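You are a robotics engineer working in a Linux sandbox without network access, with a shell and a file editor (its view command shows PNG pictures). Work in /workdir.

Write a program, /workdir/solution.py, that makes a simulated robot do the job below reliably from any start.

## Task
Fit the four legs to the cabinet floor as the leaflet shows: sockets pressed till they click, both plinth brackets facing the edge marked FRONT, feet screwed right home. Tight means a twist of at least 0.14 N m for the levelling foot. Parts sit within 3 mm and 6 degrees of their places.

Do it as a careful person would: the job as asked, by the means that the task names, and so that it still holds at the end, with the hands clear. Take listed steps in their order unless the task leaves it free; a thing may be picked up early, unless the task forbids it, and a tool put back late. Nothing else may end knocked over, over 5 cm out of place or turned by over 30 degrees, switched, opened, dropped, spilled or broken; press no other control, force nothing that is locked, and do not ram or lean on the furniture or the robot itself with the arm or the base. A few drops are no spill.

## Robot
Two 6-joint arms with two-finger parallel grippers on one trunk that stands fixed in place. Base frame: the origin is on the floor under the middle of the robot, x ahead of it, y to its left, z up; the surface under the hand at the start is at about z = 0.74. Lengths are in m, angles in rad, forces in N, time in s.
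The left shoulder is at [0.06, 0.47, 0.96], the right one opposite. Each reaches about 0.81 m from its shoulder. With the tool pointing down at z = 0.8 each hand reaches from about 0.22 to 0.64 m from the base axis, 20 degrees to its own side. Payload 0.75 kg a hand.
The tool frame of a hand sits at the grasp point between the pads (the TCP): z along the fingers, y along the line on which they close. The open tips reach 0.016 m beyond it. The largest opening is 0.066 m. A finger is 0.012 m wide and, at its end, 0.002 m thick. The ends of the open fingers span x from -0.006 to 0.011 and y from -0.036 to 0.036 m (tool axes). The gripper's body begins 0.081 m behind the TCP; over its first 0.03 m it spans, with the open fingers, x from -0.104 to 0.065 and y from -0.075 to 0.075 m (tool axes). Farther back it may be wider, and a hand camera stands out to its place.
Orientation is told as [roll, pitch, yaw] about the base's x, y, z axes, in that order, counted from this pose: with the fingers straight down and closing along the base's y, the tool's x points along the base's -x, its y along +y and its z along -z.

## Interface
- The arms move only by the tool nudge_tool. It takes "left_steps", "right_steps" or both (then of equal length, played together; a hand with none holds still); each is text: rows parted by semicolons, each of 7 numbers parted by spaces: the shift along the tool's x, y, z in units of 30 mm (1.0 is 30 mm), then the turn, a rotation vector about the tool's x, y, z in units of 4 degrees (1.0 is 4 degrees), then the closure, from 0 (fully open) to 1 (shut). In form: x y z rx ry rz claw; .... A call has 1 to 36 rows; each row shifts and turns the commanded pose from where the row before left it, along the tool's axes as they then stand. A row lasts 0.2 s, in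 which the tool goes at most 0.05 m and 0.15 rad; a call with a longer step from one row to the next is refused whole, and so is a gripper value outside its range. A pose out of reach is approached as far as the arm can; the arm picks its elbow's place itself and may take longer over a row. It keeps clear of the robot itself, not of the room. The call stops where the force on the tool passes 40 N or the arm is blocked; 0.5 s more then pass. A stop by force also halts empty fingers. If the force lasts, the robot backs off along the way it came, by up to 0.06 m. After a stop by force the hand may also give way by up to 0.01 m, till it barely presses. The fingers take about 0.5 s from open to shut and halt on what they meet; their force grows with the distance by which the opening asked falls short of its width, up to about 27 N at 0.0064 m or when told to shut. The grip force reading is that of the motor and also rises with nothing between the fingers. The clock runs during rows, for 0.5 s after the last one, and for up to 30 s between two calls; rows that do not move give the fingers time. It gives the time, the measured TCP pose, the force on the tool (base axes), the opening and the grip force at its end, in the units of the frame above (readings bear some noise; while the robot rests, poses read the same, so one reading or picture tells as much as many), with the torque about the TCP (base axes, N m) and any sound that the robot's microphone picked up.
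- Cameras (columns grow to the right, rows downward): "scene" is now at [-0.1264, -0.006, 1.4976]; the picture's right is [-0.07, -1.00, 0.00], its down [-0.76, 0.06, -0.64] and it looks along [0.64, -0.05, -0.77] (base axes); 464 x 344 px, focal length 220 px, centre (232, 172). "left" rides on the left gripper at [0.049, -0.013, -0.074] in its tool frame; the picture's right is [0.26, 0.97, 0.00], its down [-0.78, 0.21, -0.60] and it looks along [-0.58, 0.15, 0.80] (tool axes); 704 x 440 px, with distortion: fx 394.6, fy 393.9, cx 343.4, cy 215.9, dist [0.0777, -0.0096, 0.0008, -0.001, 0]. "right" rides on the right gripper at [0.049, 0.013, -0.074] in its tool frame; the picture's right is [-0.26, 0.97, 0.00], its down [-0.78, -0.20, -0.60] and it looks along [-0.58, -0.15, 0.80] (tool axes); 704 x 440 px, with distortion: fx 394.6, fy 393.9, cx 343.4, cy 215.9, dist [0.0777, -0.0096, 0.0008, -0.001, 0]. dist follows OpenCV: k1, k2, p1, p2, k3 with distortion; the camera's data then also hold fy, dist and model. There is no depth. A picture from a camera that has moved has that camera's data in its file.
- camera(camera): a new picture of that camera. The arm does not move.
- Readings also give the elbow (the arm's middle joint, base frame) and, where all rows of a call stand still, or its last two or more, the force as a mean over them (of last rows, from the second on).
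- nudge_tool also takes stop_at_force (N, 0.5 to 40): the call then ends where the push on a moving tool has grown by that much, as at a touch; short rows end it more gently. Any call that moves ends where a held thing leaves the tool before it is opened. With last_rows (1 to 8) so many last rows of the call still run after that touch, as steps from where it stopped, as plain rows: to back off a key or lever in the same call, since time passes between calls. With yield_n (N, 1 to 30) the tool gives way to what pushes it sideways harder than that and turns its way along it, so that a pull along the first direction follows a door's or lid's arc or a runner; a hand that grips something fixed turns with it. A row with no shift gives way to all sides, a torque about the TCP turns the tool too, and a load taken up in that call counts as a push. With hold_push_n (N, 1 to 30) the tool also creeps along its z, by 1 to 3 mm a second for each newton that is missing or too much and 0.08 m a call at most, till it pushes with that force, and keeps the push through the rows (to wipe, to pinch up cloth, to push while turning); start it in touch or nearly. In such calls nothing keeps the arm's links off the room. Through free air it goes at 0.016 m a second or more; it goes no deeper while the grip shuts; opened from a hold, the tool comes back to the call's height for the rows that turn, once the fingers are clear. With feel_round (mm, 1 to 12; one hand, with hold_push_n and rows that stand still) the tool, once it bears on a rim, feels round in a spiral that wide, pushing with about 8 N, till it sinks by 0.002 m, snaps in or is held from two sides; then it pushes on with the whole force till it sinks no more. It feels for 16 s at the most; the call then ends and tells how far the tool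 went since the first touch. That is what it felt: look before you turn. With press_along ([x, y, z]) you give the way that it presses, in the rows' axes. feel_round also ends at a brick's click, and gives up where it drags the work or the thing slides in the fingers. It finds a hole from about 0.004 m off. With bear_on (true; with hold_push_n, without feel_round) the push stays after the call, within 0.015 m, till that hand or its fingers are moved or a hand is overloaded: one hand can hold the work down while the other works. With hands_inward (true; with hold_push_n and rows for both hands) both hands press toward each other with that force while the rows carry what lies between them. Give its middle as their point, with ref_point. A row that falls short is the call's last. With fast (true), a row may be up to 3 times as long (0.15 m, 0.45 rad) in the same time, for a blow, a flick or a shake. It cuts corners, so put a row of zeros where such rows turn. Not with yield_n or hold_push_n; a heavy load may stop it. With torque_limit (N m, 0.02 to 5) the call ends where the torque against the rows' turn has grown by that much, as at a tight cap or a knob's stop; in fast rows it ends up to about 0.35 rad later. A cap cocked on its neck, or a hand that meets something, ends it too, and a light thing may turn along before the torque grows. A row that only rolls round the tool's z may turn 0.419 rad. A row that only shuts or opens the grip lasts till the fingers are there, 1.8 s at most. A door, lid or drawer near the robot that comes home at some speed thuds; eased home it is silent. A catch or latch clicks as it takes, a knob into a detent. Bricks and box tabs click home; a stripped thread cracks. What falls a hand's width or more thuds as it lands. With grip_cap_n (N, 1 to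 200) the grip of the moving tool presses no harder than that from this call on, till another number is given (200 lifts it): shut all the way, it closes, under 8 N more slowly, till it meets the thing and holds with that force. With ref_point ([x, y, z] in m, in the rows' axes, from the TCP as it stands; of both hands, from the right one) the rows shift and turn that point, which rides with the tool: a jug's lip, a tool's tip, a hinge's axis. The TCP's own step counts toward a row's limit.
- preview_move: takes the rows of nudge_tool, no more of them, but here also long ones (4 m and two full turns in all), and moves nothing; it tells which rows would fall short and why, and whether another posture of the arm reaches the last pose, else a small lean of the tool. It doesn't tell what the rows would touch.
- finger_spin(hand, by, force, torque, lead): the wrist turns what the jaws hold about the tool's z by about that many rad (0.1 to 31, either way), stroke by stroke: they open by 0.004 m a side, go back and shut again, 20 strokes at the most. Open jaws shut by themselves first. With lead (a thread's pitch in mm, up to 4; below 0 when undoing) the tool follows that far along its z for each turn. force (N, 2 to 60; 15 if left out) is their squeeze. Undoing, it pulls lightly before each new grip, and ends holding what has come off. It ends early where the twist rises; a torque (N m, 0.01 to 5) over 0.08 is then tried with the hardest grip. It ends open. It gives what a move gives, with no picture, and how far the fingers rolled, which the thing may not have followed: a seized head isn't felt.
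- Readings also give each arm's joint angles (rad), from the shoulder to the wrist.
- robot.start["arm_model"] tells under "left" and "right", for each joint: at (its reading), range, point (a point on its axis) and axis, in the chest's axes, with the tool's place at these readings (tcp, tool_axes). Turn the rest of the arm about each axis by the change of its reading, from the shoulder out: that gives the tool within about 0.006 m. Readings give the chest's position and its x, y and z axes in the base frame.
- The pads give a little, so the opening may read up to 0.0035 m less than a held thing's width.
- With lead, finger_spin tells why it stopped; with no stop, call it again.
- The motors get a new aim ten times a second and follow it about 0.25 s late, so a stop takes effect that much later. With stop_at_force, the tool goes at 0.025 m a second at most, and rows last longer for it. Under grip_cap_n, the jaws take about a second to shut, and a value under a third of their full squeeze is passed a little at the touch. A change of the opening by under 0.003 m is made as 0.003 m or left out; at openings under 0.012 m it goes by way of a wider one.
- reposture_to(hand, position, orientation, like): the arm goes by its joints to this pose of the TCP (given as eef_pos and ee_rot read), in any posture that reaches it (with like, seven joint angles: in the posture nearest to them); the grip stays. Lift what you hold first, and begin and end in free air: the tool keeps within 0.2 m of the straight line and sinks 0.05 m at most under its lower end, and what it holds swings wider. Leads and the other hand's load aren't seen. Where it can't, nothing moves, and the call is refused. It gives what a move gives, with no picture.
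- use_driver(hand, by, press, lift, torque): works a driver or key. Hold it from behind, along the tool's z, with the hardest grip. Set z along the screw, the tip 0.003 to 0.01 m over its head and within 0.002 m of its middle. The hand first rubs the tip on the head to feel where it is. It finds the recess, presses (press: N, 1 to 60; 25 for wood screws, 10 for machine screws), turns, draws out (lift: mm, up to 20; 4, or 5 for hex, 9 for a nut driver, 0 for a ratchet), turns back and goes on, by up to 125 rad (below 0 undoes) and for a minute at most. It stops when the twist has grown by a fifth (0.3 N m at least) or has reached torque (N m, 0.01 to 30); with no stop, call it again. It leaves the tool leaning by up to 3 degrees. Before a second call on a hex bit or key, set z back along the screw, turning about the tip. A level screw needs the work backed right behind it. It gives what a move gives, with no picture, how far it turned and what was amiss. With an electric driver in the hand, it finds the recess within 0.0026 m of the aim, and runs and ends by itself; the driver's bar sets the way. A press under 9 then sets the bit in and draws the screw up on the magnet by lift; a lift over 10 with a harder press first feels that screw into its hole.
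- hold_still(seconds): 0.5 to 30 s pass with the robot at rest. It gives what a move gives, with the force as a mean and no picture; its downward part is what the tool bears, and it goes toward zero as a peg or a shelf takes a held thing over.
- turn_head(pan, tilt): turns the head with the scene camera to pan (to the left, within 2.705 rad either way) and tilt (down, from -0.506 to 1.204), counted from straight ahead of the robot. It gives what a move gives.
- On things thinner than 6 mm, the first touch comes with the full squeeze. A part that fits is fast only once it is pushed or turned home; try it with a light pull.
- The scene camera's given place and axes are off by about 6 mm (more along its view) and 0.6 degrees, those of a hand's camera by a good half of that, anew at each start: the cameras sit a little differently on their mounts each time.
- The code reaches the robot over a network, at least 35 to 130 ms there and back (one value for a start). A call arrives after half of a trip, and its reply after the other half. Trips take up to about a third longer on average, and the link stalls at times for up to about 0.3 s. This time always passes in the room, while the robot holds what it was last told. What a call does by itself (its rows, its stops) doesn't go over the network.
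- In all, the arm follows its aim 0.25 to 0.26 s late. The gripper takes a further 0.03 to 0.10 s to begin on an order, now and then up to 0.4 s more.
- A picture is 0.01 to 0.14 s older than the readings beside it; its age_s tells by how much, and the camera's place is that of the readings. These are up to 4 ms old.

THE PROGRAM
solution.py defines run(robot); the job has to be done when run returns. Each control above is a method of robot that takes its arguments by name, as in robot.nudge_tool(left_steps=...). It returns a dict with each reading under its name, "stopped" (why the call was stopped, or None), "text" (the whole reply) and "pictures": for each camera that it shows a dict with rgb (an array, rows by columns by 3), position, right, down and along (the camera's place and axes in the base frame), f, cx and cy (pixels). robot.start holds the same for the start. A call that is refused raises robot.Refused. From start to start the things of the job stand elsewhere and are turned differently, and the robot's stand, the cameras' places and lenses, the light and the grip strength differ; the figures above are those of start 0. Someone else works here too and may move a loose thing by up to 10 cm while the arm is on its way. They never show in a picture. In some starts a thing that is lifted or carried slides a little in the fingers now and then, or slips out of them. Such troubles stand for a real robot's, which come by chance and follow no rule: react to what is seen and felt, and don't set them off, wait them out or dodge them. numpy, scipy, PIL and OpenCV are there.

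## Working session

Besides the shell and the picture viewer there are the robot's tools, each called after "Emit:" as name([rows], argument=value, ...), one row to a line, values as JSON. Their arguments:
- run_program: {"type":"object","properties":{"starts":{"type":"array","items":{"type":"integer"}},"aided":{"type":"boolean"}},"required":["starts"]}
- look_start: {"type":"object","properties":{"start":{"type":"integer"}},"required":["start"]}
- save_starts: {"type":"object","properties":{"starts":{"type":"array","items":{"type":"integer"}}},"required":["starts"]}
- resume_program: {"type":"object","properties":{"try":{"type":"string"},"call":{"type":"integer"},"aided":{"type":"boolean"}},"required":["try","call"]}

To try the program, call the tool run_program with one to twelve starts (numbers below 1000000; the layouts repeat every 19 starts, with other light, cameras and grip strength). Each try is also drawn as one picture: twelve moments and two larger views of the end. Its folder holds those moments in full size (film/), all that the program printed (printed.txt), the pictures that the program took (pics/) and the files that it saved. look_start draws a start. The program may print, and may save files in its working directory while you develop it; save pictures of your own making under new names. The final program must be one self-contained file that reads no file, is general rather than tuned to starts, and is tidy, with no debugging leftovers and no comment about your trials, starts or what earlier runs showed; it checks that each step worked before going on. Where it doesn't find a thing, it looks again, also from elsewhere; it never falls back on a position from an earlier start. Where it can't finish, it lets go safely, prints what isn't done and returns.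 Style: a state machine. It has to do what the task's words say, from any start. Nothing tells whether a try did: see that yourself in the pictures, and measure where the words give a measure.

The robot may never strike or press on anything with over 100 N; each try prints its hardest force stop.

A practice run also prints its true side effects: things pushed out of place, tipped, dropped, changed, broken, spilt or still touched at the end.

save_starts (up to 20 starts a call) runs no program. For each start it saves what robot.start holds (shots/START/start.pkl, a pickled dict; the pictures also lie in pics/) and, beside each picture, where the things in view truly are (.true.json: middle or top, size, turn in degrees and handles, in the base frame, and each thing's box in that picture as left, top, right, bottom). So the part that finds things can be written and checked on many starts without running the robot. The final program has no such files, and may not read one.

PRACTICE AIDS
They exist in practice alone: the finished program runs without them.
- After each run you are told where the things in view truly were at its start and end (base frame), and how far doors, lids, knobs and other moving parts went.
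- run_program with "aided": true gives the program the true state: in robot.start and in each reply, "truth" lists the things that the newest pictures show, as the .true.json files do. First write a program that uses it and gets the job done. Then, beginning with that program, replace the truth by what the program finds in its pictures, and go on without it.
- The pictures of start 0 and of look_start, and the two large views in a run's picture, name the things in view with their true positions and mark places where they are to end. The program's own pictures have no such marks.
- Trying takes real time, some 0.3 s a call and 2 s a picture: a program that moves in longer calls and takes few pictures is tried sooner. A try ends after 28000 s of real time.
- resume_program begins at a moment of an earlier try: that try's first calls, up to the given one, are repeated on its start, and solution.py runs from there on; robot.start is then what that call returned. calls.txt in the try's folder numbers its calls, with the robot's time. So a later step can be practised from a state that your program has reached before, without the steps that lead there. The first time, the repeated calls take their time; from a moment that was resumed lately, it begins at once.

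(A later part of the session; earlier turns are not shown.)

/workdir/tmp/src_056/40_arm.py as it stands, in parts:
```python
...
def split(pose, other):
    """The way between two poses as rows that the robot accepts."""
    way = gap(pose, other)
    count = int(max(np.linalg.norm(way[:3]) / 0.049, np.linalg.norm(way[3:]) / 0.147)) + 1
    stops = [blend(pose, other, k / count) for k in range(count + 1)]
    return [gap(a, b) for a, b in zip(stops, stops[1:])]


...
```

Emit:
run_program(starts=[136,137,138,139,140,141,142,143,144,145,146,147])

```text
start 136: the program ran to its end; ended at 1439 s after 815 calls; force stops 0; side effects: none; picture: runs/056_start136/film.png
truly, at the start (base frame, m): cabinet floor middle [0.55, -0.008, 0.749], turned -75.0 degrees; leg tube middle [0.453, -0.284, 0.788], turned -91.0 degrees; leg tube middle [0.528, -0.285, 0.788], turned -91.0 degrees; leg tube middle [0.603, -0.287, 0.788], turned -91.0 degrees; leg tube middle [0.678, -0.288, 0.788], turned -91.0 degrees; plinth bracket middle [0.687, 0.281, 0.748], turned -58.0 degrees; plinth bracket middle [0.7, 0.374, 0.748], turned -141.0 degrees; leg socket middle [0.426, 0.277, 0.76], turned -84.0 degrees; levelling foot middle [0.452, -0.368, 0.767], turned -91.0 degrees; leg socket middle [0.448, 0.412, 0.76], turned -95.0 degrees; levelling foot middle [0.527, -0.369, 0.767], turned -91.0 degrees; leg socket middle [0.576, 0.258, 0.76], turned -96.0 degrees; levelling foot middle [0.602, -0.371, 0.767], turned -91.0 degrees; leg socket middle [0.572, 0.359, 0.76], turned -86.0 degrees; levelling foot middle [0.677, -0.372, 0.767], turned -91.0 degrees
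truly, at the end (base frame, m): cabinet floor middle [0.54, -0.007, 0.749], turned -75.0 degrees; leg tube middle [0.494, -0.161, 0.807], turned -75.0 degrees; leg tube middle [0.658, -0.115, 0.806], turned -76.0 degrees; leg tube middle [0.423, 0.1, 0.807], turned -75.0 degrees; leg tube middle [0.586, 0.146, 0.806], turned 15.0 degrees; plinth bracket middle [0.487, -0.162, 0.806], turned -75.0 degrees; plinth bracket middle [0.415, 0.097, 0.806], turned -75.0 degrees; leg socket middle [0.423, 0.1, 0.768], turned -75.0 degrees; levelling foot middle [0.658, -0.115, 0.842], turned -46.0 degrees; leg socket middle [0.658, -0.115, 0.767], turned -75.0 degrees; levelling foot middle [0.586, 0.146, 0.842], turned -15.0 degrees; leg socket middle [0.494, -0.16, 0.768], turned -75.0 degrees; levelling foot middle [0.494, -0.161, 0.842], turned -74.0 degrees; leg socket middle [0.587, 0.145, 0.767], turned -75.0 degrees; levelling foot middle [0.423, 0.1, 0.842], turned -45.0 degrees; leg rack middle [0.564, -0.328, 0.754], turned -91.0 degrees
All four legs are fitted.

start 137: the program ran to its end; ended at 1490 s after 848 calls; force stops 0; side effects: none; picture: runs/056_start137/film.png
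truly, at the start (base frame, m): cabinet floor middle [0.565, 0.008, 0.749], turned -100.0 degrees; leg tube middle [0.397, -0.27, 0.788], turned -88.0 degrees; leg tube middle [0.472, -0.268, 0.788], turned -88.0 degrees; leg tube middle [0.547, -0.265, 0.788], turned -88.0 degrees; leg tube middle [0.622, -0.262, 0.788], turned -88.0 degrees; plinth bracket middle [0.682, 0.271, 0.748], turned -79.0 degrees; plinth bracket middle [0.702, 0.367, 0.748], turned -123.0 degrees; leg socket middle [0.451, 0.26, 0.76], turned -87.0 degrees; levelling foot middle [0.4, -0.354, 0.767], turned -88.0 degrees; leg socket middle [0.419, 0.387, 0.76], turned -113.0 degrees; levelling foot middle [0.475, -0.352, 0.767], turned -88.0 degrees; leg socket middle [0.582, 0.28, 0.76], turned -90.0 degrees; levelling foot middle [0.55, -0.349, 0.767], turned -88.0 degrees; leg socket middle [0.569, 0.399, 0.76], turned -106.0 degrees; levelling foot middle [0.625, -0.346, 0.767], turned -88.0 degrees; leg rack middle [0.511, -0.308, 0.754], turned -88.0 degrees
truly, at the end (base frame, m): cabinet floor middle [0.554, 0.009, 0.749], turned -100.0 degrees; leg tube middle [0.448, -0.111, 0.807], turned -100.0 degrees; leg tube middle [0.615, -0.139, 0.806], turned -99.0 degrees; leg tube middle [0.661, 0.128, 0.806], turned -9.0 degrees; leg tube middle [0.493, 0.156, 0.806], turned -9.0 degrees; plinth bracket middle [0.44, -0.109, 0.806], turned -100.0 degrees; plinth bracket middle [0.485, 0.157, 0.806], turned -101.0 degrees; leg socket middle [0.493, 0.156, 0.767], turned -100.0 degrees; levelling foot middle [0.615, -0.139, 0.842], turned -69.0 degrees; leg socket middle [0.661, 0.128, 0.767], turned -100.0 degrees; levelling foot middle [0.661, 0.128, 0.842], turned -39.0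 degrees; leg socket middle [0.448, -0.11, 0.768], turned -100.0 degrees; levelling foot middle [0.448, -0.111, 0.842], turned -69.0 degrees; leg socket middle [0.616, -0.138, 0.767], turned -100.0 degrees; levelling foot middle [0.493, 0.156, 0.842], turned -10.0 degrees; leg rack middle [0.51, -0.309, 0.754], turned -88.0 degrees
Setback: a socket needs another grip
All four legs are fitted.

start 138: the program ran to its end; ended at 585 s after 326 calls; force stops 0; side effects: cl socket0 on the floor; picture: runs/056_start138/film.png
truly, at the start (base frame, m): cabinet floor middle [0.545, -0.039, 0.749], turned -87.0 degrees; leg tube middle [0.405, -0.304, 0.788], turned -92.0 degrees; leg tube middle [0.48, -0.307, 0.788], turned -92.0 degrees; leg tube middle [0.555, -0.31, 0.788], turned -92.0 degrees; leg tube middle [0.63, -0.313, 0.788], turned -92.0 degrees; plinth bracket middle [0.612, 0.207, 0.748], turned -49.0 degrees; plinth bracket middle [0.666, 0.305, 0.748], turned -119.0 degrees; leg socket middle [0.36, 0.201, 0.76], turned -86.0 degrees; levelling foot middle [0.401, -0.388, 0.767], turned -92.0 degrees; leg socket middle [0.348, 0.324, 0.76], turned -99.0 degrees; levelling foot middle [0.476, -0.391, 0.767], turned -92.0 degrees; leg socket middle [0.523, 0.213, 0.76], turned -89.0 degrees; levelling foot middle [0.551, -0.394, 0.767], turned -92.0 degrees; leg socket middle [0.484, 0.336, 0.76], turned -85.0 degrees; levelling foot middle [0.626, -0.397, 0.767], turned -92.0 degrees; leg rack middle [0.516, -0.35, 0.754], turned -92.0 degrees
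truly, at the end (base frame, m): cabinet floor middle [0.38, 0.027, 0.749], turned -87.0 degrees; leg tube middle [0.405, -0.304, 0.788], turned -92.0 degrees; leg tube middle [0.48, -0.307, 0.788], turned -92.0 degrees; leg tube middle [0.555, -0.31, 0.788], turned -92.0 degrees; leg tube middle [0.63, -0.313, 0.788], turned -92.0 degrees; plinth bracket middle [0.61, 0.211, 0.748], turned -52.0 degrees; plinth bracket middle [0.666, 0.305, 0.748], turned -119.0 degrees; levelling foot middle [0.401, -0.388, 0.767], turned -92.0 degrees; leg socket middle [0.348, 0.324, 0.76], turned -99.0 degrees; levelling foot middle [0.476, -0.391, 0.767], turned -92.0 degrees; leg socket middle [0.288, 0.158, 0.768], turned -87.0 degrees; levelling foot middle [0.551, -0.394, 0.767], turned -92.0 degrees; leg socket middle [0.301, -0.111, 0.768], turned -87.0 degrees; levelling foot middle [0.626, -0.397, 0.767], turned -92.0 degrees; leg rack middle [0.516, -0.35, 0.754], turned -92.0 degrees
Setback: a socket slipped out
Setback: a socket is not where it was
Stopping: not found: socket
Not done: socket of the back left leg, socket of the back right leg, tube of the front left leg, tube of the front right leg, tube of the back left leg, tube of the back right leg, bracket of the front left leg, bracket of the front right leg, foot of the front left leg, foot of the front right leg, foot of the back left leg, foot of the back right leg

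start 139: the program ran to its end; ended at 1583 s after 904 calls; force stops 0; side effects: none; picture: runs/056_start139/film.png
truly, at the start (base frame, m): cabinet floor middle [0.581, -0.011, 0.749], turned -95.0 degrees; leg tube middle [0.491, -0.279, 0.788], turned -111.0 degrees; leg tube middle [0.561, -0.307, 0.788], turned -111.0 degrees; leg tube middle [0.631, -0.334, 0.788], turned -111.0 degrees; leg tube middle [0.701, -0.362, 0.788], turned -111.0 degrees; plinth bracket middle [0.668, 0.238, 0.748], turned -88.0 degrees; plinth bracket middle [0.679, 0.397, 0.748], turned -140.0 degrees; leg socket middle [0.435, 0.259, 0.76], turned -77.0 degrees; levelling foot middle [0.461, -0.358, 0.767], turned -111.0 degrees; leg socket middle [0.41, 0.354, 0.76], turned -118.0 degrees; levelling foot middle [0.53, -0.385, 0.767], turned -111.0 degrees; leg socket middle [0.546, 0.269, 0.76], turned -104.0 degrees; levelling foot middle [0.6, -0.413, 0.767], turned -111.0 degrees; leg socket middle [0.564, 0.388, 0.76], turned -103.0 degrees; levelling foot middle [0.67, -0.44, 0.767], turned -111.0 degrees; leg rack middle [0.581, -0.36, 0.754], turned -111.0 degrees
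truly, at the end (base frame, m): cabinet floor middle [0.56, -0.01, 0.749], turned -94.0 degrees; leg tube middle [0.466, -0.138, 0.806], turned -94.0 degrees; leg tube middle [0.635, -0.151, 0.807], turned -94.0 degrees; leg tube middle [0.485, 0.131, 0.806], turned -93.0 degrees; leg tube middle [0.655, 0.119, 0.806], turned -94.0 degrees; plinth bracket middle [0.457, -0.137, 0.806], turned -95.0 degrees; plinth bracket middle [0.476, 0.132, 0.806], turned -97.0 degrees; leg socket middle [0.465, -0.138, 0.767], turned -94.0 degrees; levelling foot middle [0.635, -0.152, 0.842], turned -94.0 degrees; leg socket middle [0.655, 0.118, 0.767], turned -94.0 degrees; levelling foot middle [0.655, 0.119, 0.842], turned -34.0 degrees; leg socket middle [0.485, 0.131, 0.768], turned -94.0 degrees; levelling foot middle [0.466, -0.138, 0.842], turned -64.0 degrees; leg socket middle [0.635, -0.151, 0.768], turned -94.0 degrees; levelling foot middle [0.485, 0.131, 0.842], turned -63.0 degrees; leg rack middle [0.58, -0.359, 0.754], turned -111.0 degrees
Setback: a tube slipped out
All four legs are fitted.

start 140: the program ran to its end; ended at 1449 s after 824 calls; force stops 0; side effects: none; picture: runs/056_start140/film.png
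truly, at the start (base frame, m): cabinet floor middle [0.537, -0.022, 0.749], turned -98.0 degrees; leg tube middle [0.419, -0.285, 0.788], turned -99.0 degrees; leg tube middle [0.493, -0.297, 0.788], turned -99.0 degrees; leg tube middle [0.567, -0.309, 0.788], turned -99.0 degrees; leg tube middle [0.641, -0.322, 0.788], turned -99.0 degrees; plinth bracket middle [0.743, 0.262, 0.748], turned -75.0 degrees; plinth bracket middle [0.669, 0.291, 0.748], turned -111.0 degrees; leg socket middle [0.443, 0.24, 0.76], turned -67.0 degrees; levelling foot middle [0.405, -0.368, 0.767], turned -99.0 degrees; leg socket middle [0.433, 0.365, 0.76], turned -82.0 degrees; levelling foot middle [0.479, -0.38, 0.767], turned -99.0 degrees; leg socket middle [0.556, 0.236, 0.76], turned -107.0 degrees; levelling foot middle [0.553, -0.392, 0.767], turned -99.0 degrees; leg socket middle [0.532, 0.339, 0.76], turned -90.0 degrees; levelling foot middle [0.627, -0.404, 0.767], turned -99.0 degrees; leg rack middle [0.523, -0.345, 0.754], turned -99.0 degrees
truly, at the end (base frame, m): cabinet floor middle [0.528, -0.022, 0.749], turned -98.0 degrees; leg tube middle [0.594, -0.168, 0.806], turned -98.0 degrees; leg tube middle [0.463, 0.123, 0.806], turned -98.0 degrees; leg tube middle [0.631, 0.099, 0.806], turned -98.0 degrees; plinth bracket middle [0.417, -0.144, 0.806], turned -97.0 degrees; plinth bracket middle [0.455, 0.124, 0.806], turned -98.0 degrees; leg socket middle [0.425, -0.144, 0.767], turned -98.0 degrees; levelling foot middle [0.594, -0.168, 0.842], turned -99.0 degrees; leg socket middle [0.594, -0.168, 0.767], turned -98.0 degrees; levelling foot middle [0.631, 0.099, 0.842], turned -38.0 degrees; leg socket middle [0.463, 0.123, 0.767], turned -98.0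 degrees; levelling foot middle [0.425, -0.144, 0.842], turned -68.0 degrees; leg socket middle [0.631, 0.099, 0.767], turned -98.0 degrees; levelling foot middle [0.463, 0.123, 0.842], turned -38.0 degrees; leg rack middle [0.521, -0.345, 0.754], turned -99.0 degrees
All four legs are fitted.

start 141: the program ran to its end; ended at 1431 s after 843 calls; force stops 0; side effects: none; picture: runs/056_start141/film.png
truly, at the start (base frame, m): cabinet floor middle [0.486, -0.068, 0.749], turned -80.0 degrees; leg tube middle [0.436, -0.343, 0.788], turned -97.0 degrees; leg tube middle [0.511, -0.352, 0.788], turned -97.0 degrees; leg tube middle [0.585, -0.362, 0.788], turned -97.0 degrees; leg tube middle [0.659, -0.372, 0.788], turned -97.0 degrees; plinth bracket middle [0.606, 0.205, 0.748], turned -87.0 degrees; plinth bracket middle [0.722, 0.278, 0.748], turned -121.0 degrees; leg socket middle [0.385, 0.206, 0.76], turned -60.0 degrees; levelling foot middle [0.425, -0.426, 0.767], turned -97.0 degrees; leg socket middle [0.39, 0.32, 0.76], turned -130.0 degrees; levelling foot middle [0.5, -0.436, 0.767], turned -97.0 degrees; leg socket middle [0.518, 0.192, 0.76], turned -106.0 degrees; levelling foot middle [0.574, -0.445, 0.767], turned -97.0 degrees; leg socket middle [0.498, 0.304, 0.76], turned -86.0 degrees; levelling foot middle [0.649, -0.455, 0.767], turned -97.0 degrees; leg rack middle [0.542, -0.399, 0.754], turned -97.0 degrees
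truly, at the end (base frame, m): cabinet floor middle [0.476, -0.065, 0.749], turned -80.0 degrees; leg tube middle [0.583, -0.183, 0.806], turned -80.0 degrees; leg tube middle [0.369, 0.053, 0.806], turned -80.0 degrees; leg tube middle [0.536, 0.083, 0.806], turned -81.0 degrees; plinth bracket middle [0.361, 0.052, 0.806], turned -80.0 degrees; plinth bracket middle [0.409, -0.214, 0.806], turned -79.0 degrees; leg socket middle [0.416, -0.213, 0.767], turned -80.0 degrees; levelling foot middle [0.583, -0.183, 0.842], turned -80.0 degrees; leg socket middle [0.584, -0.183, 0.767], turned 100.0 degrees; levelling foot middle [0.536, 0.083, 0.842], turned -56.0 degrees; leg socket middle [0.369, 0.053, 0.767], turned -80.0 degrees; levelling foot middle [0.416, -0.212, 0.842], turned -44.0 degrees; leg socket middle [0.536, 0.083, 0.767], turned -80.0 degrees; levelling foot middle [0.369, 0.053, 0.842], turned -50.0 degrees; leg rack middle [0.539, -0.399, 0.754], turned -98.0 degrees
All four legs are fitted.

start 142: the program ran to its end; ended at 1491 s after 840 calls; force stops 0; side effects: none; picture: runs/056_start142/film.png
truly, at the start (base frame, m): cabinet floor middle [0.572, 0.023, 0.749], turned -92.0 degrees; leg tube middle [0.419, -0.235, 0.788], turned -86.0 degrees; leg tube middle [0.494, -0.23, 0.788], turned -86.0 degrees; leg tube middle [0.569, -0.226, 0.788], turned -86.0 degrees; leg tube middle [0.644, -0.221, 0.788], turned -86.0 degrees; plinth bracket middle [0.707, 0.278, 0.748], turned -63.0 degrees; plinth bracket middle [0.731, 0.378, 0.748], turned -120.0 degrees; leg socket middle [0.441, 0.278, 0.76], turned -83.0 degrees; levelling foot middle [0.424, -0.319, 0.767], turned -86.0 degrees; leg socket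 middle [0.429, 0.375, 0.76], turned -79.0 degrees; levelling foot middle [0.499, -0.314, 0.767], turned -86.0 degrees; leg socket middle [0.548, 0.259, 0.76], turned -80.0 degrees; levelling foot middle [0.574, -0.31, 0.767], turned -86.0 degrees; leg socket middle [0.551, 0.385, 0.76], turned -57.0 degrees; levelling foot middle [0.649, -0.305, 0.767], turned -86.0 degrees; leg rack middle [0.534, -0.27, 0.754], turned -86.0 degrees
truly, at the end (base frame, m): cabinet floor middle [0.544, 0.042, 0.749], turned -92.0 degrees; leg tube middle [0.624, -0.096, 0.806], turned -93.0 degrees; leg tube middle [0.463, 0.18, 0.806], turned -92.0 degrees; leg tube middle [0.633, 0.174, 0.806], turned -1.0 degrees; plinth bracket middle [0.447, -0.089, 0.806], turned -92.0 degrees; plinth bracket middle [0.455, 0.18, 0.806], turned -92.0 degrees; leg socket middle [0.454, -0.09, 0.767], turned -92.0 degrees; levelling foot middle [0.624, -0.096, 0.842], turned -63.0 degrees; leg socket middle [0.633, 0.174, 0.767], turned -92.0 degrees; levelling foot middle [0.633, 0.174, 0.842], turned -31.0 degrees; leg socket middle [0.463, 0.18, 0.768], turned -92.0 degrees; levelling foot middle [0.455, -0.09, 0.842], turned -62.0 degrees; leg socket middle [0.624, -0.096, 0.767], turned -92.0 degrees; levelling foot middle [0.463, 0.18, 0.842], turned -62.0 degrees; leg rack middle [0.533, -0.27, 0.754], turned -87.0 degrees
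All four legs are fitted.

start 143: the program ran to its end; ended at 1559 s after 857 calls; force stops 0; side effects: none; picture: runs/056_start143/film.png
truly, at the start (base frame, m): cabinet floor middle [0.56, -0.017, 0.749], turned -81.0 degrees; leg tube middle [0.461, -0.318, 0.788], turned -94.0 degrees; leg tube middle [0.536, -0.323, 0.788], turned -94.0 degrees; leg tube middle [0.61, -0.328, 0.788], turned -94.0 degrees; leg tube middle [0.685, -0.333, 0.788], turned -94.0 degrees; plinth bracket middle [0.69, 0.247, 0.748], turned -66.0 degrees; plinth bracket middle [0.753, 0.352, 0.748], turned -102.0 degrees; leg socket middle [0.44, 0.259, 0.76], turned -99.0 degrees; levelling foot middle [0.455, -0.402, 0.767], turned -94.0 degrees; leg socket middle [0.45, 0.349, 0.76], turned -98.0 degrees; levelling foot middle [0.53, -0.407, 0.767], turned -94.0 degrees; leg socket middle [0.556, 0.236, 0.76], turned -93.0 degrees; levelling foot middle [0.605, -0.412, 0.767], turned -94.0 degrees; leg socket middle [0.556, 0.392, 0.76], turned -90.0 degrees; levelling foot middle [0.68, -0.417, 0.767], turned -94.0 degrees; leg rack middle [0.57, -0.368, 0.754], turned -94.0 degrees
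truly, at the end (base frame, m): cabinet floor middle [0.554, -0.018, 0.749], turned -81.0 degrees; leg tube middle [0.493, -0.164, 0.807], turned -81.0 degrees; leg tube middle [0.66, -0.137, 0.807], turned -79.0 degrees; leg tube middle [0.448, 0.102, 0.806], turned -81.0 degrees; leg tube middle [0.616, 0.129, 0.806], turned 9.0 degrees; plinth bracket middle [0.485, -0.165, 0.806], turned -81.0 degrees; plinth bracket middle [0.44, 0.1, 0.806], turned -80.0 degrees; leg socket middle [0.493, -0.165, 0.768], turned -81.0 degrees; levelling foot middle [0.66, -0.137, 0.842], turned -49.0 degrees; leg socket middle [0.616, 0.13, 0.767], turned -81.0 degrees; levelling foot middle [0.616, 0.129, 0.842], turned -21.0 degrees; leg socket middle [0.448, 0.102, 0.767], turned -81.0 degrees; levelling foot middle [0.493, -0.164, 0.842], turned -51.0 degrees; leg socket middle [0.66, -0.137, 0.768], turned -81.0 degrees; levelling foot middle [0.448, 0.102, 0.842], turned -52.0 degrees; leg rack middle [0.569, -0.368, 0.754], turned -94.0 degrees
Setback: a socket slipped out
All four legs are fitted.

start 144: the program ran to its end; ended at 1451 s after 824 calls; force stops 0; side effects: none; picture: runs/056_start144/film.png
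truly, at the start (base frame, m): cabinet floor middle [0.553, 0.003, 0.749], turned -100.0 degrees; leg tube middle [0.407, -0.298, 0.788], turned -92.0 degrees; leg tube middle [0.482, -0.301, 0.788], turned -92.0 degrees; leg tube middle [0.557, -0.304, 0.788], turned -92.0 degrees; leg tube middle [0.632, -0.307, 0.788], turned -92.0 degrees; plinth bracket middle [0.684, 0.272, 0.748], turned -69.0 degrees; plinth bracket middle [0.702, 0.353, 0.748], turned -125.0 degrees; leg socket middle [0.414, 0.275, 0.76], turned -91.0 degrees; levelling foot middle [0.404, -0.382, 0.767], turned -92.0 degrees; leg socket middle [0.417, 0.371, 0.76], turned -84.0 degrees; levelling foot middle [0.479, -0.385, 0.767], turned -92.0 degrees; leg socket middle [0.562, 0.257, 0.76], turned -81.0 degrees; levelling foot middle [0.554, -0.388, 0.767], turned -92.0 degrees; leg socket middle [0.566, 0.378, 0.76], turned -51.0 degrees; levelling foot middle [0.629, -0.391, 0.767], turned -92.0 degrees; leg rack middle [0.518, -0.345, 0.754], turned -92.0 degrees
truly, at the end (base frame, m): cabinet floor middle [0.543, 0.002, 0.749], turned -100.0 degrees; leg tube middle [0.604, -0.145, 0.806], turned -99.0 degrees; leg tube middle [0.482, 0.149, 0.807], turned -10.0 degrees; leg tube middle [0.65, 0.121, 0.806], turned -8.0 degrees; plinth bracket middle [0.429, -0.115, 0.806], turned -100.0 degrees; plinth bracket middle [0.474, 0.151, 0.806], turned -101.0 degrees; leg socket middle [0.437, -0.117, 0.768], turned -100.0 degrees; levelling foot middle [0.604, -0.145, 0.842], turned -69.0 degrees; leg socket middle [0.65, 0.121, 0.767], turned -100.0 degrees; levelling foot middle [0.65, 0.121, 0.842], turned -38.0 degrees; leg socket middle [0.482, 0.15, 0.768], turned -100.0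 degrees; levelling foot middle [0.437, -0.117, 0.842], turned -69.0 degrees; leg socket middle [0.605, -0.145, 0.767], turned -100.0 degrees; levelling foot middle [0.482, 0.149, 0.842], turned -10.0 degrees; leg rack middle [0.516, -0.346, 0.754], turned -92.0 degrees
All four legs are fitted.

start 145: the program ran to its end; ended at 689 s after 432 calls; force stops 0; side effects: none; picture: runs/056_start145/film.png
truly, at the start (base frame, m): cabinet floor middle [0.416, -0.03, 0.749], turned -89.0 degrees; leg tube middle [0.391, -0.291, 0.788], turned -93.0 degrees; leg tube middle [0.465, -0.295, 0.788], turned -93.0 degrees; leg tube middle [0.54, -0.3, 0.788], turned -93.0 degrees; leg tube middle [0.615, -0.304, 0.788], turned -93.0 degrees; plinth bracket middle [0.697, 0.174, 0.748], turned -97.0 degrees; plinth bracket middle [0.707, 0.303, 0.748], turned -140.0 degrees; leg socket middle [0.356, 0.271, 0.76], turned -73.0 degrees; levelling foot middle [0.385, -0.375, 0.767], turned -93.0 degrees; leg socket middle [0.317, 0.369, 0.76], turned -121.0 degrees; levelling foot middle [0.46, -0.379, 0.767], turned -93.0 degrees; leg socket middle [0.479, 0.245, 0.76], turned -87.0 degrees; levelling foot middle [0.535, -0.384, 0.767], turned -93.0 degrees; leg socket middle [0.426, 0.362, 0.76], turned -90.0 degrees; levelling foot middle [0.61, -0.388, 0.767], turned -93.0 degrees
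truly, at the end (base frame, m): cabinet floor middle [0.411, -0.032, 0.749], turned -86.0 degrees; leg tube middle [0.335, -0.173, 0.807], turned -86.0 degrees; leg tube middle [0.505, -0.161, 0.806], turned -86.0 degrees; leg tube middle [0.316, 0.097, 0.807], turned -86.0 degrees; leg tube middle [0.486, 0.109, 0.807], turned 4.0 degrees; plinth bracket middle [0.373, 0.0, 0.766], turned -86.0 degrees; plinth bracket middle [0.326, -0.174, 0.806], turned -86.0 degrees; leg socket middle [0.335, -0.173, 0.768], turned -86.0 degrees; levelling foot middle [0.385, -0.375, 0.767], turned -93.0 degrees; leg socket middle [0.505, -0.161, 0.767], turned 94.0 degrees; levelling foot middle [0.46, -0.379, 0.767], turned -93.0 degrees; leg socket middle [0.317, 0.097, 0.768], turned -86.0 degrees; levelling foot middle [0.535, -0.384, 0.767], turned -93.0 degrees; leg socket middle [0.486, 0.109, 0.768], turned -86.0 degrees; levelling foot middle [0.61, -0.388, 0.767], turned -93.0 degrees; leg rack middle [0.5, -0.339, 0.754], turned -93.0 degrees
Setback: a tube is not right home
Setback: a bracket slipped out
Stopping: no way to take a bracket
Not done: bracket of the front left leg, foot of the front left leg, foot of the front right leg, foot of the back left leg, foot of the back right leg

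start 146: the program ran to its end; ended at 1458 s after 838 calls; force stops 0; side effects: none; picture: runs/056_start146/film.png
truly, at the start (base frame, m): cabinet floor middle [0.521, -0.013, 0.749], turned -84.0 degrees; leg tube middle [0.436, -0.287, 0.788], turned -88.0 degrees; leg tube middle [0.511, -0.285, 0.788], turned -88.0 degrees; leg tube middle [0.586, -0.283, 0.788], turned -88.0 degrees; leg tube middle [0.661, -0.281, 0.788], turned -88.0 degrees; plinth bracket middle [0.646, 0.238, 0.748], turned -72.0 degrees; plinth bracket middle [0.669, 0.318, 0.748], turned -118.0 degrees; leg socket middle [0.405, 0.249, 0.76], turned -84.0 degrees; levelling foot middle [0.438, -0.371, 0.767], turned -88.0 degrees; leg socket middle [0.425, 0.366, 0.76], turned -81.0 degrees; levelling foot middle [0.513, -0.369, 0.767], turned -88.0 degrees; leg socket middle [0.55, 0.245, 0.76], turned -82.0 degrees; levelling foot middle [0.588, -0.367, 0.767], turned -88.0 degrees; leg socket middle [0.556, 0.364, 0.76], turned -75.0 degrees; levelling foot middle [0.663, -0.365, 0.767], turned -88.0 degrees; leg rack middle [0.549, -0.326, 0.754], turned -88.0 degrees
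truly, at the end (base frame, m): cabinet floor middle [0.509, -0.014, 0.749], turned -84.0 degrees; leg tube middle [0.438, -0.157, 0.806], turned -84.0 degrees; leg tube middle [0.607, -0.14, 0.806], turned -84.0 degrees; leg tube middle [0.412, 0.112, 0.806], turned 6.0 degrees; leg tube middle [0.581, 0.129, 0.806], turned 5.0 degrees; plinth bracket middle [0.404, 0.111, 0.806], turned -84.0 degrees; plinth bracket middle [0.43, -0.158, 0.806], turned -84.0 degrees; leg socket middle [0.438, -0.156, 0.767], turned -84.0 degrees; levelling foot middle [0.607, -0.14, 0.842], turned -55.0 degrees; leg socket middle [0.581, 0.129, 0.767], turned -84.0 degrees; levelling foot middle [0.581, 0.129, 0.842], turned -55.0 degrees; leg socket middle [0.412, 0.112, 0.768], turned -84.0 degrees; levelling foot middle [0.438, -0.157, 0.842], turned -55.0 degrees; leg socket middle [0.607, -0.14, 0.767], turned 96.0 degrees; levelling foot middle [0.412, 0.112, 0.842], turned -55.0 degrees; leg rack middle [0.548, -0.326, 0.754], turned -88.0 degrees
All four legs are fitted.

start 147: the program ran to its end; ended at 1384 s after 804 calls; force stops 0; side effects: none; picture: runs/056_start147/film.png
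truly, at the start (base frame, m): cabinet floor middle [0.549, -0.006, 0.749], turned -88.0 degrees; leg tube middle [0.448, -0.319, 0.788], turned -94.0 degrees; leg tube middle [0.522, -0.325, 0.788], turned -94.0 degrees; leg tube middle [0.597, -0.33, 0.788], turned -94.0 degrees; leg tube middle [0.672, -0.336, 0.788], turned -94.0 degrees; plinth bracket middle [0.644, 0.27, 0.748], turned -84.0 degrees; plinth bracket middle [0.693, 0.398, 0.748], turned -151.0 degrees; leg socket middle [0.411, 0.26, 0.76], turned -60.0 degrees; levelling foot middle [0.442, -0.403, 0.767], turned -94.0 degrees; leg socket middle [0.416, 0.358, 0.76], turned -81.0 degrees; levelling foot middle [0.516, -0.409, 0.767], turned -94.0 degrees; leg socket middle [0.521, 0.259, 0.76], turned -110.0 degrees; levelling foot middle [0.591, -0.414, 0.767], turned -94.0 degrees; leg socket middle [0.523, 0.353, 0.76], turned -78.0 degrees; levelling foot middle [0.666, -0.419, 0.767], turned -94.0 degrees; leg rack middle [0.557, -0.369, 0.754], turned -94.0 degrees
truly, at the end (base frame, m): cabinet floor middle [0.538, -0.007, 0.749], turned -89.0 degrees; leg tube middle [0.626, -0.14, 0.806], turned -87.0 degrees; leg tube middle [0.62, 0.13, 0.806], turned 1.0 degrees; leg tube middle [0.45, 0.126, 0.807], turned -89.0 degrees; plinth bracket middle [0.442, 0.126, 0.806], turned -91.0 degrees; plinth bracket middle [0.448, -0.144, 0.806], turned -89.0 degrees; leg socket middle [0.456, -0.144, 0.767], turned -89.0 degrees; levelling foot middle [0.626, -0.14, 0.842], turned -57.0 degrees; leg socket middle [0.62, 0.13, 0.767], turned -89.0 degrees; levelling foot middle [0.62, 0.13, 0.842], turned -29.0 degrees; leg socket middle [0.45, 0.126, 0.768], turned -89.0 degrees; levelling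 foot middle [0.456, -0.144, 0.842], turned -59.0 degrees; leg socket middle [0.626, -0.14, 0.767], turned -89.0 degrees; levelling foot middle [0.45, 0.126, 0.842], turned -59.0 degrees; leg rack middle [0.556, -0.369, 0.754], turned -94.0 degrees
All four legs are fitted.
```

```bash
cd /workdir && ls runs/056_start138 runs/056_start138/pics | head -80; cat runs/056_start138/printed.txt | cut -c1-200; sed -n 120,215p runs/056_start138/calls.txt | tr '\n' ';'
```

```text
runs/056_start138:
calls.txt
film
film.png
pics
printed.txt
solution.py

runs/056_start138/pics:
000_left.json
000_left.png
000_right.json
000_right.png
000_scene.json
000_scene.png
003_scene.json
003_scene.png
005_left.json
005_left.png
006_left.json
006_left.png
009_left.json
009_left.png
011_left.json
011_left.png
013_left.json
013_left.png
016_left.json
016_left.png
020_right.json
020_right.png
021_right.json
021_right.png
023_right.json
023_right.png
025_right.json
025_right.png
028_right.json
028_right.png
030_right.json
030_right.png
034_left.json
034_left.png
037_left.json
037_left.png
039_left.json
039_left.png
042_left.json
042_left.png
046_right.json
046_right.png
048_right.json
048_right.png
051_right.json
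051_right.png
053_right.json
053_right.png
056_right.json
056_right.png
058_right.json
058_right.png
061_right.json
061_right.png
063_right.json
063_right.png
066_right.json
066_right.png
068_right.json
068_right.png
072_left.json
072_left.png
075_left.json
075_left.png
077_left.json
077_left.png
080_left.json
080_left.png
082_right.json
082_right.png
085_right.json
Setback: a socket slipped out
Setback: a socket is not where it was
Stopping: not found: socket
Not done: socket of the back left leg, socket of the back right leg, tube of the front left leg, tube of the front right leg, tube of the back left leg, tube of the back right leg, bracket of the fron
120 206.7 s nudge_tool;121 207.7 s nudge_tool;122 209.3 s nudge_tool;123 210.6 s nudge_tool;124 210.7 s camera;125 216.3 s nudge_tool;126 216.4 s camera;127 219.3 s nudge_tool;128 220.3 s nudge_tool;129 221.3 s nudge_tool;130 222.2 s nudge_tool;131 223.5 s nudge_tool;132 224.7 s nudge_tool;133 225.8 s nudge_tool;134 231.6 s nudge_tool;135 235.4 s nudge_tool;136 235.6 s camera;137 236.9 s nudge_tool;138 237.9 s nudge_tool;139 238.9 s nudge_tool;140 240.1 s nudge_tool;141 241.3 s nudge_tool;142 241.4 s camera;143 246.5 s nudge_tool;144 246.6 s camera;145 248.8 s nudge_tool;146 249.8 s nudge_tool;147 250.8 s nudge_tool;148 251.8 s nudge_tool;149 252.8 s nudge_tool;150 253.8 s nudge_tool;151 254.8 s nudge_tool;152 257.9 s nudge_tool;153 260.9 s nudge_tool;154 261.9 s nudge_tool;155 263.1 s nudge_tool;156 264.3 s nudge_tool;157 265.5 s nudge_tool;158 266.7 s nudge_tool;159 267.9 s nudge_tool;160 273.7 s nudge_tool;161 273.8 s camera;162 277.4 s nudge_tool;163 283.3 s nudge_tool;164 283.4 s camera;165 284.5 s nudge_tool;166 285.7 s nudge_tool;167 286.7 s nudge_tool;168 287.7 s nudge_tool;169 288.9 s nudge_tool;170 292.5 s nudge_tool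;171 292.6 s camera;172 295.1 s nudge_tool;173 296.3 s nudge_tool;174 297.3 s nudge_tool;175 298.3 s nudge_tool;176 299.3 s nudge_tool;177 300.5 s nudge_tool;178 307.0 s nudge_tool;179 308.2 s nudge_tool;180 309.4 s nudge_tool;181 310.6 s nudge_tool;182 311.8 s nudge_tool;183 317.6 s nudge_tool;184 321.7 s nudge_tool;185 321.8 s camera;186 324.6 s nudge_tool;187 324.7 s camera;188 328.2 s nudge_tool;189 328.3 s camera;190 333.3 s nudge_tool;191 333.4 s camera;192 336.9 s nudge_tool;193 337.0 s camera;194 339.7 s nudge_tool;195 339.8 s camera;196 343.3 s nudge_tool;197 343.4 s camera;198 346.4 s nudge_tool;199 346.6 s camera;200 349.2 s nudge_tool;201 349.3 s camera;202 352.8 s nudge_tool;203 352.9 s camera;204 355.5 s nudge_tool;205 358.5 s nudge_tool;206 358.6 s camera;207 361.8 s nudge_tool;208 364.1 s nudge_tool;209 364.1 s camera;210 368.2 s nudge_tool;211 368.3 s camera;212 371.9 s nudge_tool;213 374.9 s nudge_tool;214 375.0 s camera;215 378.2 s nudge_tool;
```

View /workdir/runs/056_start138/film.png

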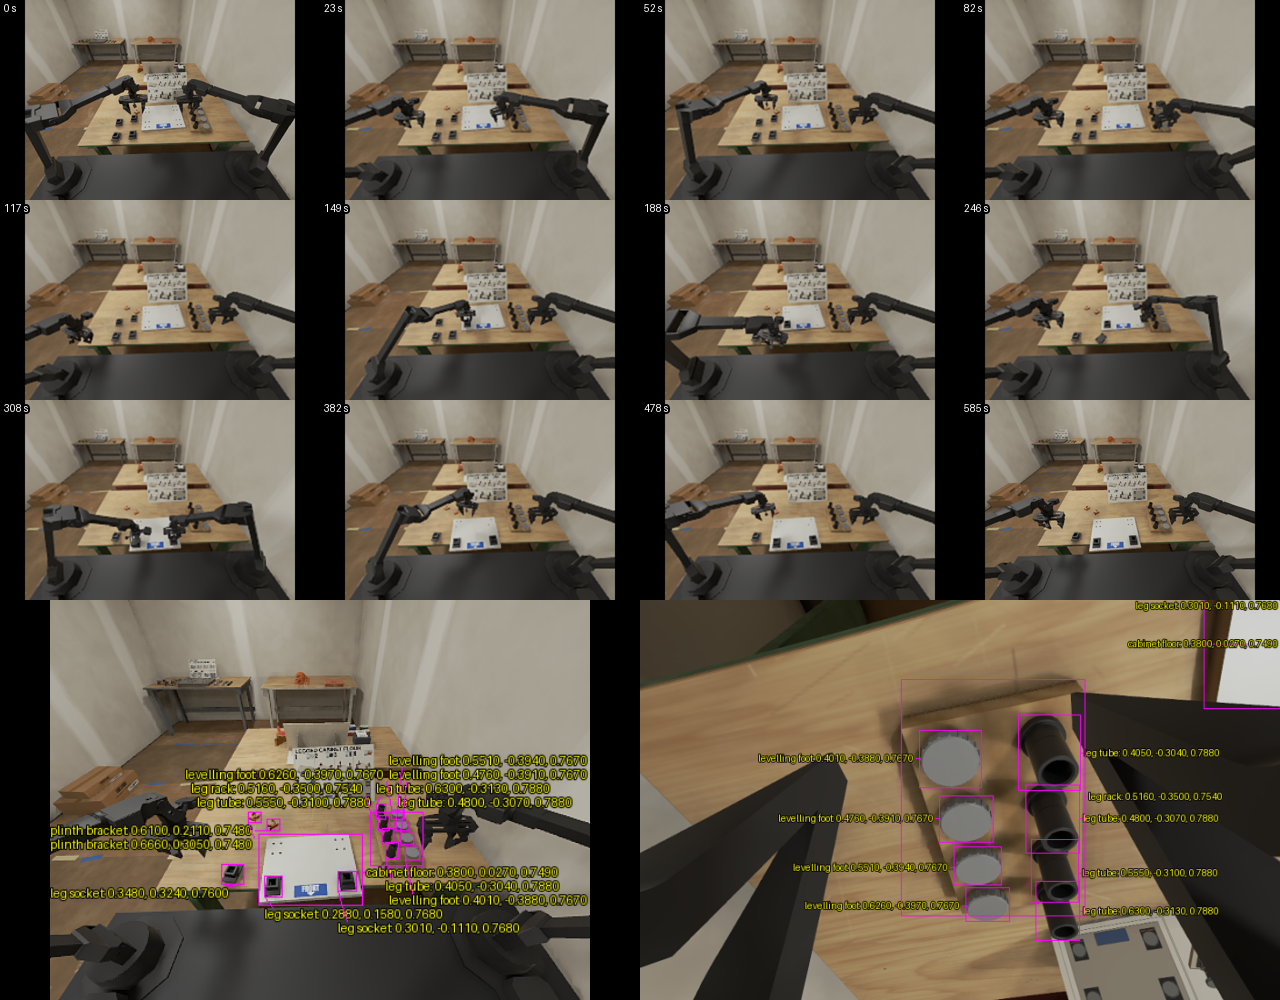

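```bash
cd /workdir && ls runs/056_start145/pics | grep png | tail -14; tail -32 runs/056_start145/calls.txt | tr '\n' ';'; python3 - <<'EOF'
import cv2,glob,numpy as np
fs=sorted(glob.glob('/workdir/runs/056_start145/pics/*.png'))[-9:]
ims=[]
for f in fs:
    im=cv2.resize(cv2.imread(f)[::-1,::-1],(528,330)).copy(); cv2.putText(im,f.split('/')[-1],(4,16),0,0.55,(0,255,255),1); ims.append(im)
cv2.imwrite('/workdir/tmp/m.png',np.vstack([np.hstack(ims[i:i+3]) for i in (0,3,6)]))
EOF
```

```text
404_left.png
407_left.png
419_right.png
425_right.png
427_right.png
444_right.png
447_left.png
454_left.png
456_left.png
465_left.png
473_left.png
475_left.png
478_left.png
480_left.png
401 635.1 s nudge_tool;402 636.1 s nudge_tool;403 637.1 s nudge_tool;404 639.2 s nudge_tool;405 640.2 s nudge_tool;406 640.3 s camera;407 647.5 s nudge_tool;408 647.6 s camera;409 648.7 s nudge_tool;410 649.6 s nudge_tool;411 650.6 s nudge_tool;412 651.6 s nudge_tool;413 652.8 s nudge_tool;414 654.4 s nudge_tool;415 655.5 s nudge_tool;416 658.9 s nudge_tool;417 659.0 s camera;418 660.0 s nudge_tool;419 661.0 s nudge_tool;420 662.0 s nudge_tool;421 663.6 s nudge_tool;422 664.8 s nudge_tool;423 666.2 s nudge_tool;424 669.0 s nudge_tool;425 669.0 s camera;426 672.9 s nudge_tool;427 672.9 s camera;428 676.5 s nudge_tool;429 676.6 s camera;430 680.2 s nudge_tool;431 680.3 s camera;432 688.7 s nudge_tool;
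```

View /workdir/tmp/m.png

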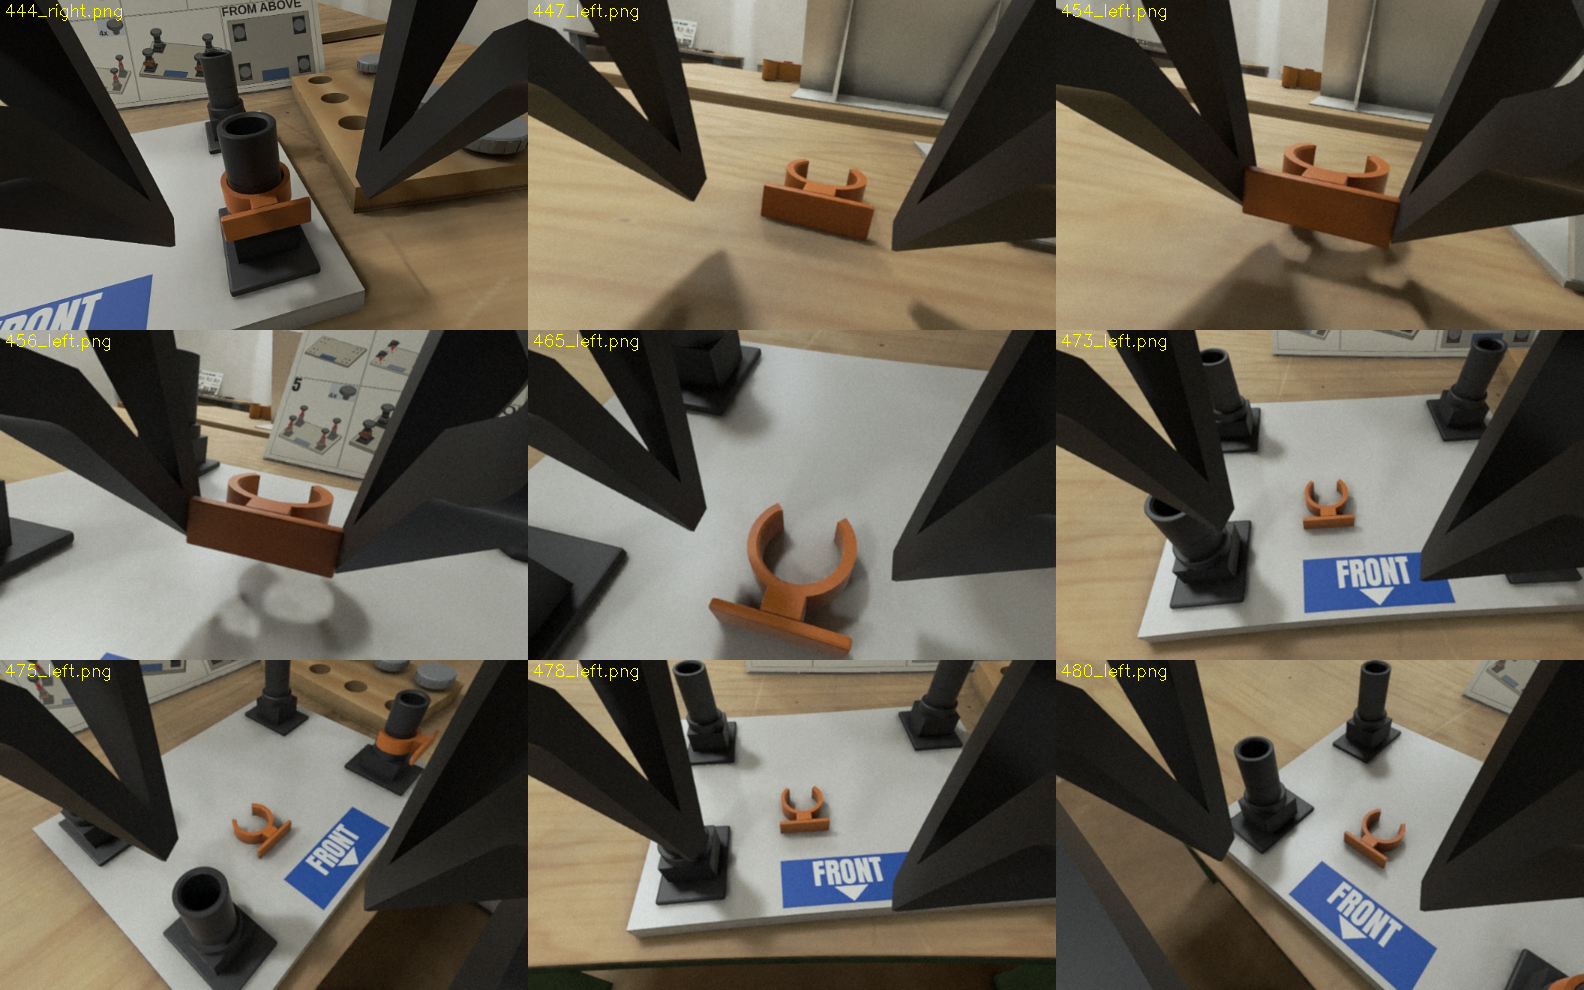

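Emit:
save_starts(starts=[138,145])

```text
shots/138: start.pkl, pics/000_scene.true.json, pics/000_right.true.json, pics/000_left.true.json
shots/145: start.pkl, pics/000_scene.true.json, pics/000_right.true.json, pics/000_left.true.json
```

```bash
cd /workdir && ls runs/056_start145/pics | grep png | tr '\n' ' '; cat runs/056_start145/pics/480_left.json; sed -n 30,80p dev/lib.py
```

```text
000_left.png 000_right.png 000_scene.png 003_scene.png 005_left.png 006_left.png 009_left.png 011_left.png 013_left.png 016_left.png 020_right.png 021_right.png 023_right.png 025_right.png 028_right.png 030_right.png 034_left.png 037_left.png 039_left.png 042_left.png 046_right.png 048_right.png 051_right.png 053_left.png 060_left.png 063_left.png 083_left.png 085_left.png 093_left.png 096_left.png 109_right.png 115_right.png 118_right.png 137_right.png 141_left.png 150_right.png 166_left.png 172_left.png 174_left.png 191_left.png 193_left.png 201_left.png 203_left.png 215_right.png 221_right.png 223_right.png 241_right.png 243_right.png 251_right.png 254_right.png 271_right.png 273_right.png 279_right.png 282_right.png 299_right.png 301_right.png 307_right.png 310_right.png 330_left.png 332_left.png 346_left.png 349_right.png 355_right.png 358_right.png 368_left.png 370_left.png 377_left.png 379_left.png 396_left.png 398_left.png 404_left.png 407_left.png 419_right.png 425_right.png 427_right.png 444_right.png 447_left.png 454_left.png 456_left.png 465_left.png 473_left.png 475_left.png 478_left.png 480_left.png {"position": [0.2192, -0.0842, 1.0033], "right": [-0.7117, 0.7024, -0.0098], "down": [0.5472, 0.5631, 0.6192], "along": [0.4405, 0.4353, -0.7852], "f": 394.6, "cx": 343.4, "cy": 215.9, "fy": 393.9, "dist": [0.0777, -0.0096, 0.0008, -0.001, 0], "model": "radial", "age_s":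 0.042}    th={}
    for c in ['scene','left','right']:
        for t in json.load(open(f'/workdir/shots/{i}/pics/000_{c}.true.json'))['things']:
            th[(t['name'],tuple(t['centre']))]=t
    return list(th.values())
def calibrate(build,params,free,views,sigma,iters=4,reach=3,pri=0.003):
    """views: list of [picture, pose]; fits the free params of build(params) with a pose per view."""
    params=dict(params); p0=dict(params)
    for it in range(iters):
        shape=build(**params); alt=[build(**{**params,k:params[k]+1e-5}) for k in free]
        H=np.eye(len(free))/pri**2; g=np.array([p0[k]-params[k] for k in free])/pri**2; rs=[]
        for v in views:
            pic=v[0]; f=refine(pic,shape,v[1],doubt_of(sigma),reaches=(5,3,2) if it==0 else (3,2)); v[1]=pose=f.pose
            o=Outline(pic,shape,pose)
            if len(o.points)<8: continue
            off,w=find_edges(pic,shape.colour,o,reach)
            px,J=pose_slopes(pic,pose,o.points,o.normals)
            eye=inverse(pose)[:3,3]
            A=np.stack([np.sum((pic.pixels(moved(pose,a.samples(eye)[0][o.index]))-px)*o.normals,1)/1e-5 for a in alt],1)
            w=w/(1+(off/(0.5*reach))**2)**2
            Hjj=J.T@(J*w[:,None])+np.diag(sigma**-2.); Hja=J.T@(A*w[:,None])
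            H+=A.T@(A*w[:,None])-Hja.T@np.linalg.solve(Hjj,Hja); g+=A.T@(w*off)-Hja.T@np.linalg.solve(Hjj,J.T@(w*off))
            rs.append(np.sqrt((w*off**2).sum()/w.sum()))
        d=np.linalg.solve(H,g)
        for k,x in zip(free,d): params[k]+=x
    sd=np.sqrt(np.diag(np.linalg.inv(H)))
    print('rms %.2f'%np.mean(rs),' '.join('%s=%.2f(%.2f)'%(k,params[k]*1e3,s*1e3) for k,s in zip(free,sd)))
    return params
def load_pic(path):
    d=json.load(open(path[:-4]+'.json')); d['rgb']=cv2.imread(path)[...,::-1]; return d

def revive(d):
    p=Picture(dict(rgb=d['rgb'],f=d['focal'][0],fy=d['focal'][1],cx=d['centre'][0],cy=d['centre'][1],dist=d['dist'],position=d['pose'][:3,3],right=d['pose'][:3,0],down=d['pose'][:3,1],along=d['pose'][:3,2]))
    return p
def pic_of(run,n):
    """The picture of the Tap's call n."""
    cams=[int(l.split()[0][1:]) for l in open(run+'/log.txt') if l.startswith('#') and ' cam ' in l]
    files=sorted((f for f in glob.glob(run+'/pics/*.png') if not os.path.basename(f).startswith('000_')),key=lambda f:int(os.path.basename(f).split('_')[0]))
    return Picture(load_pic(files[len(files)-len(cams)+cams.index(n)]))
```

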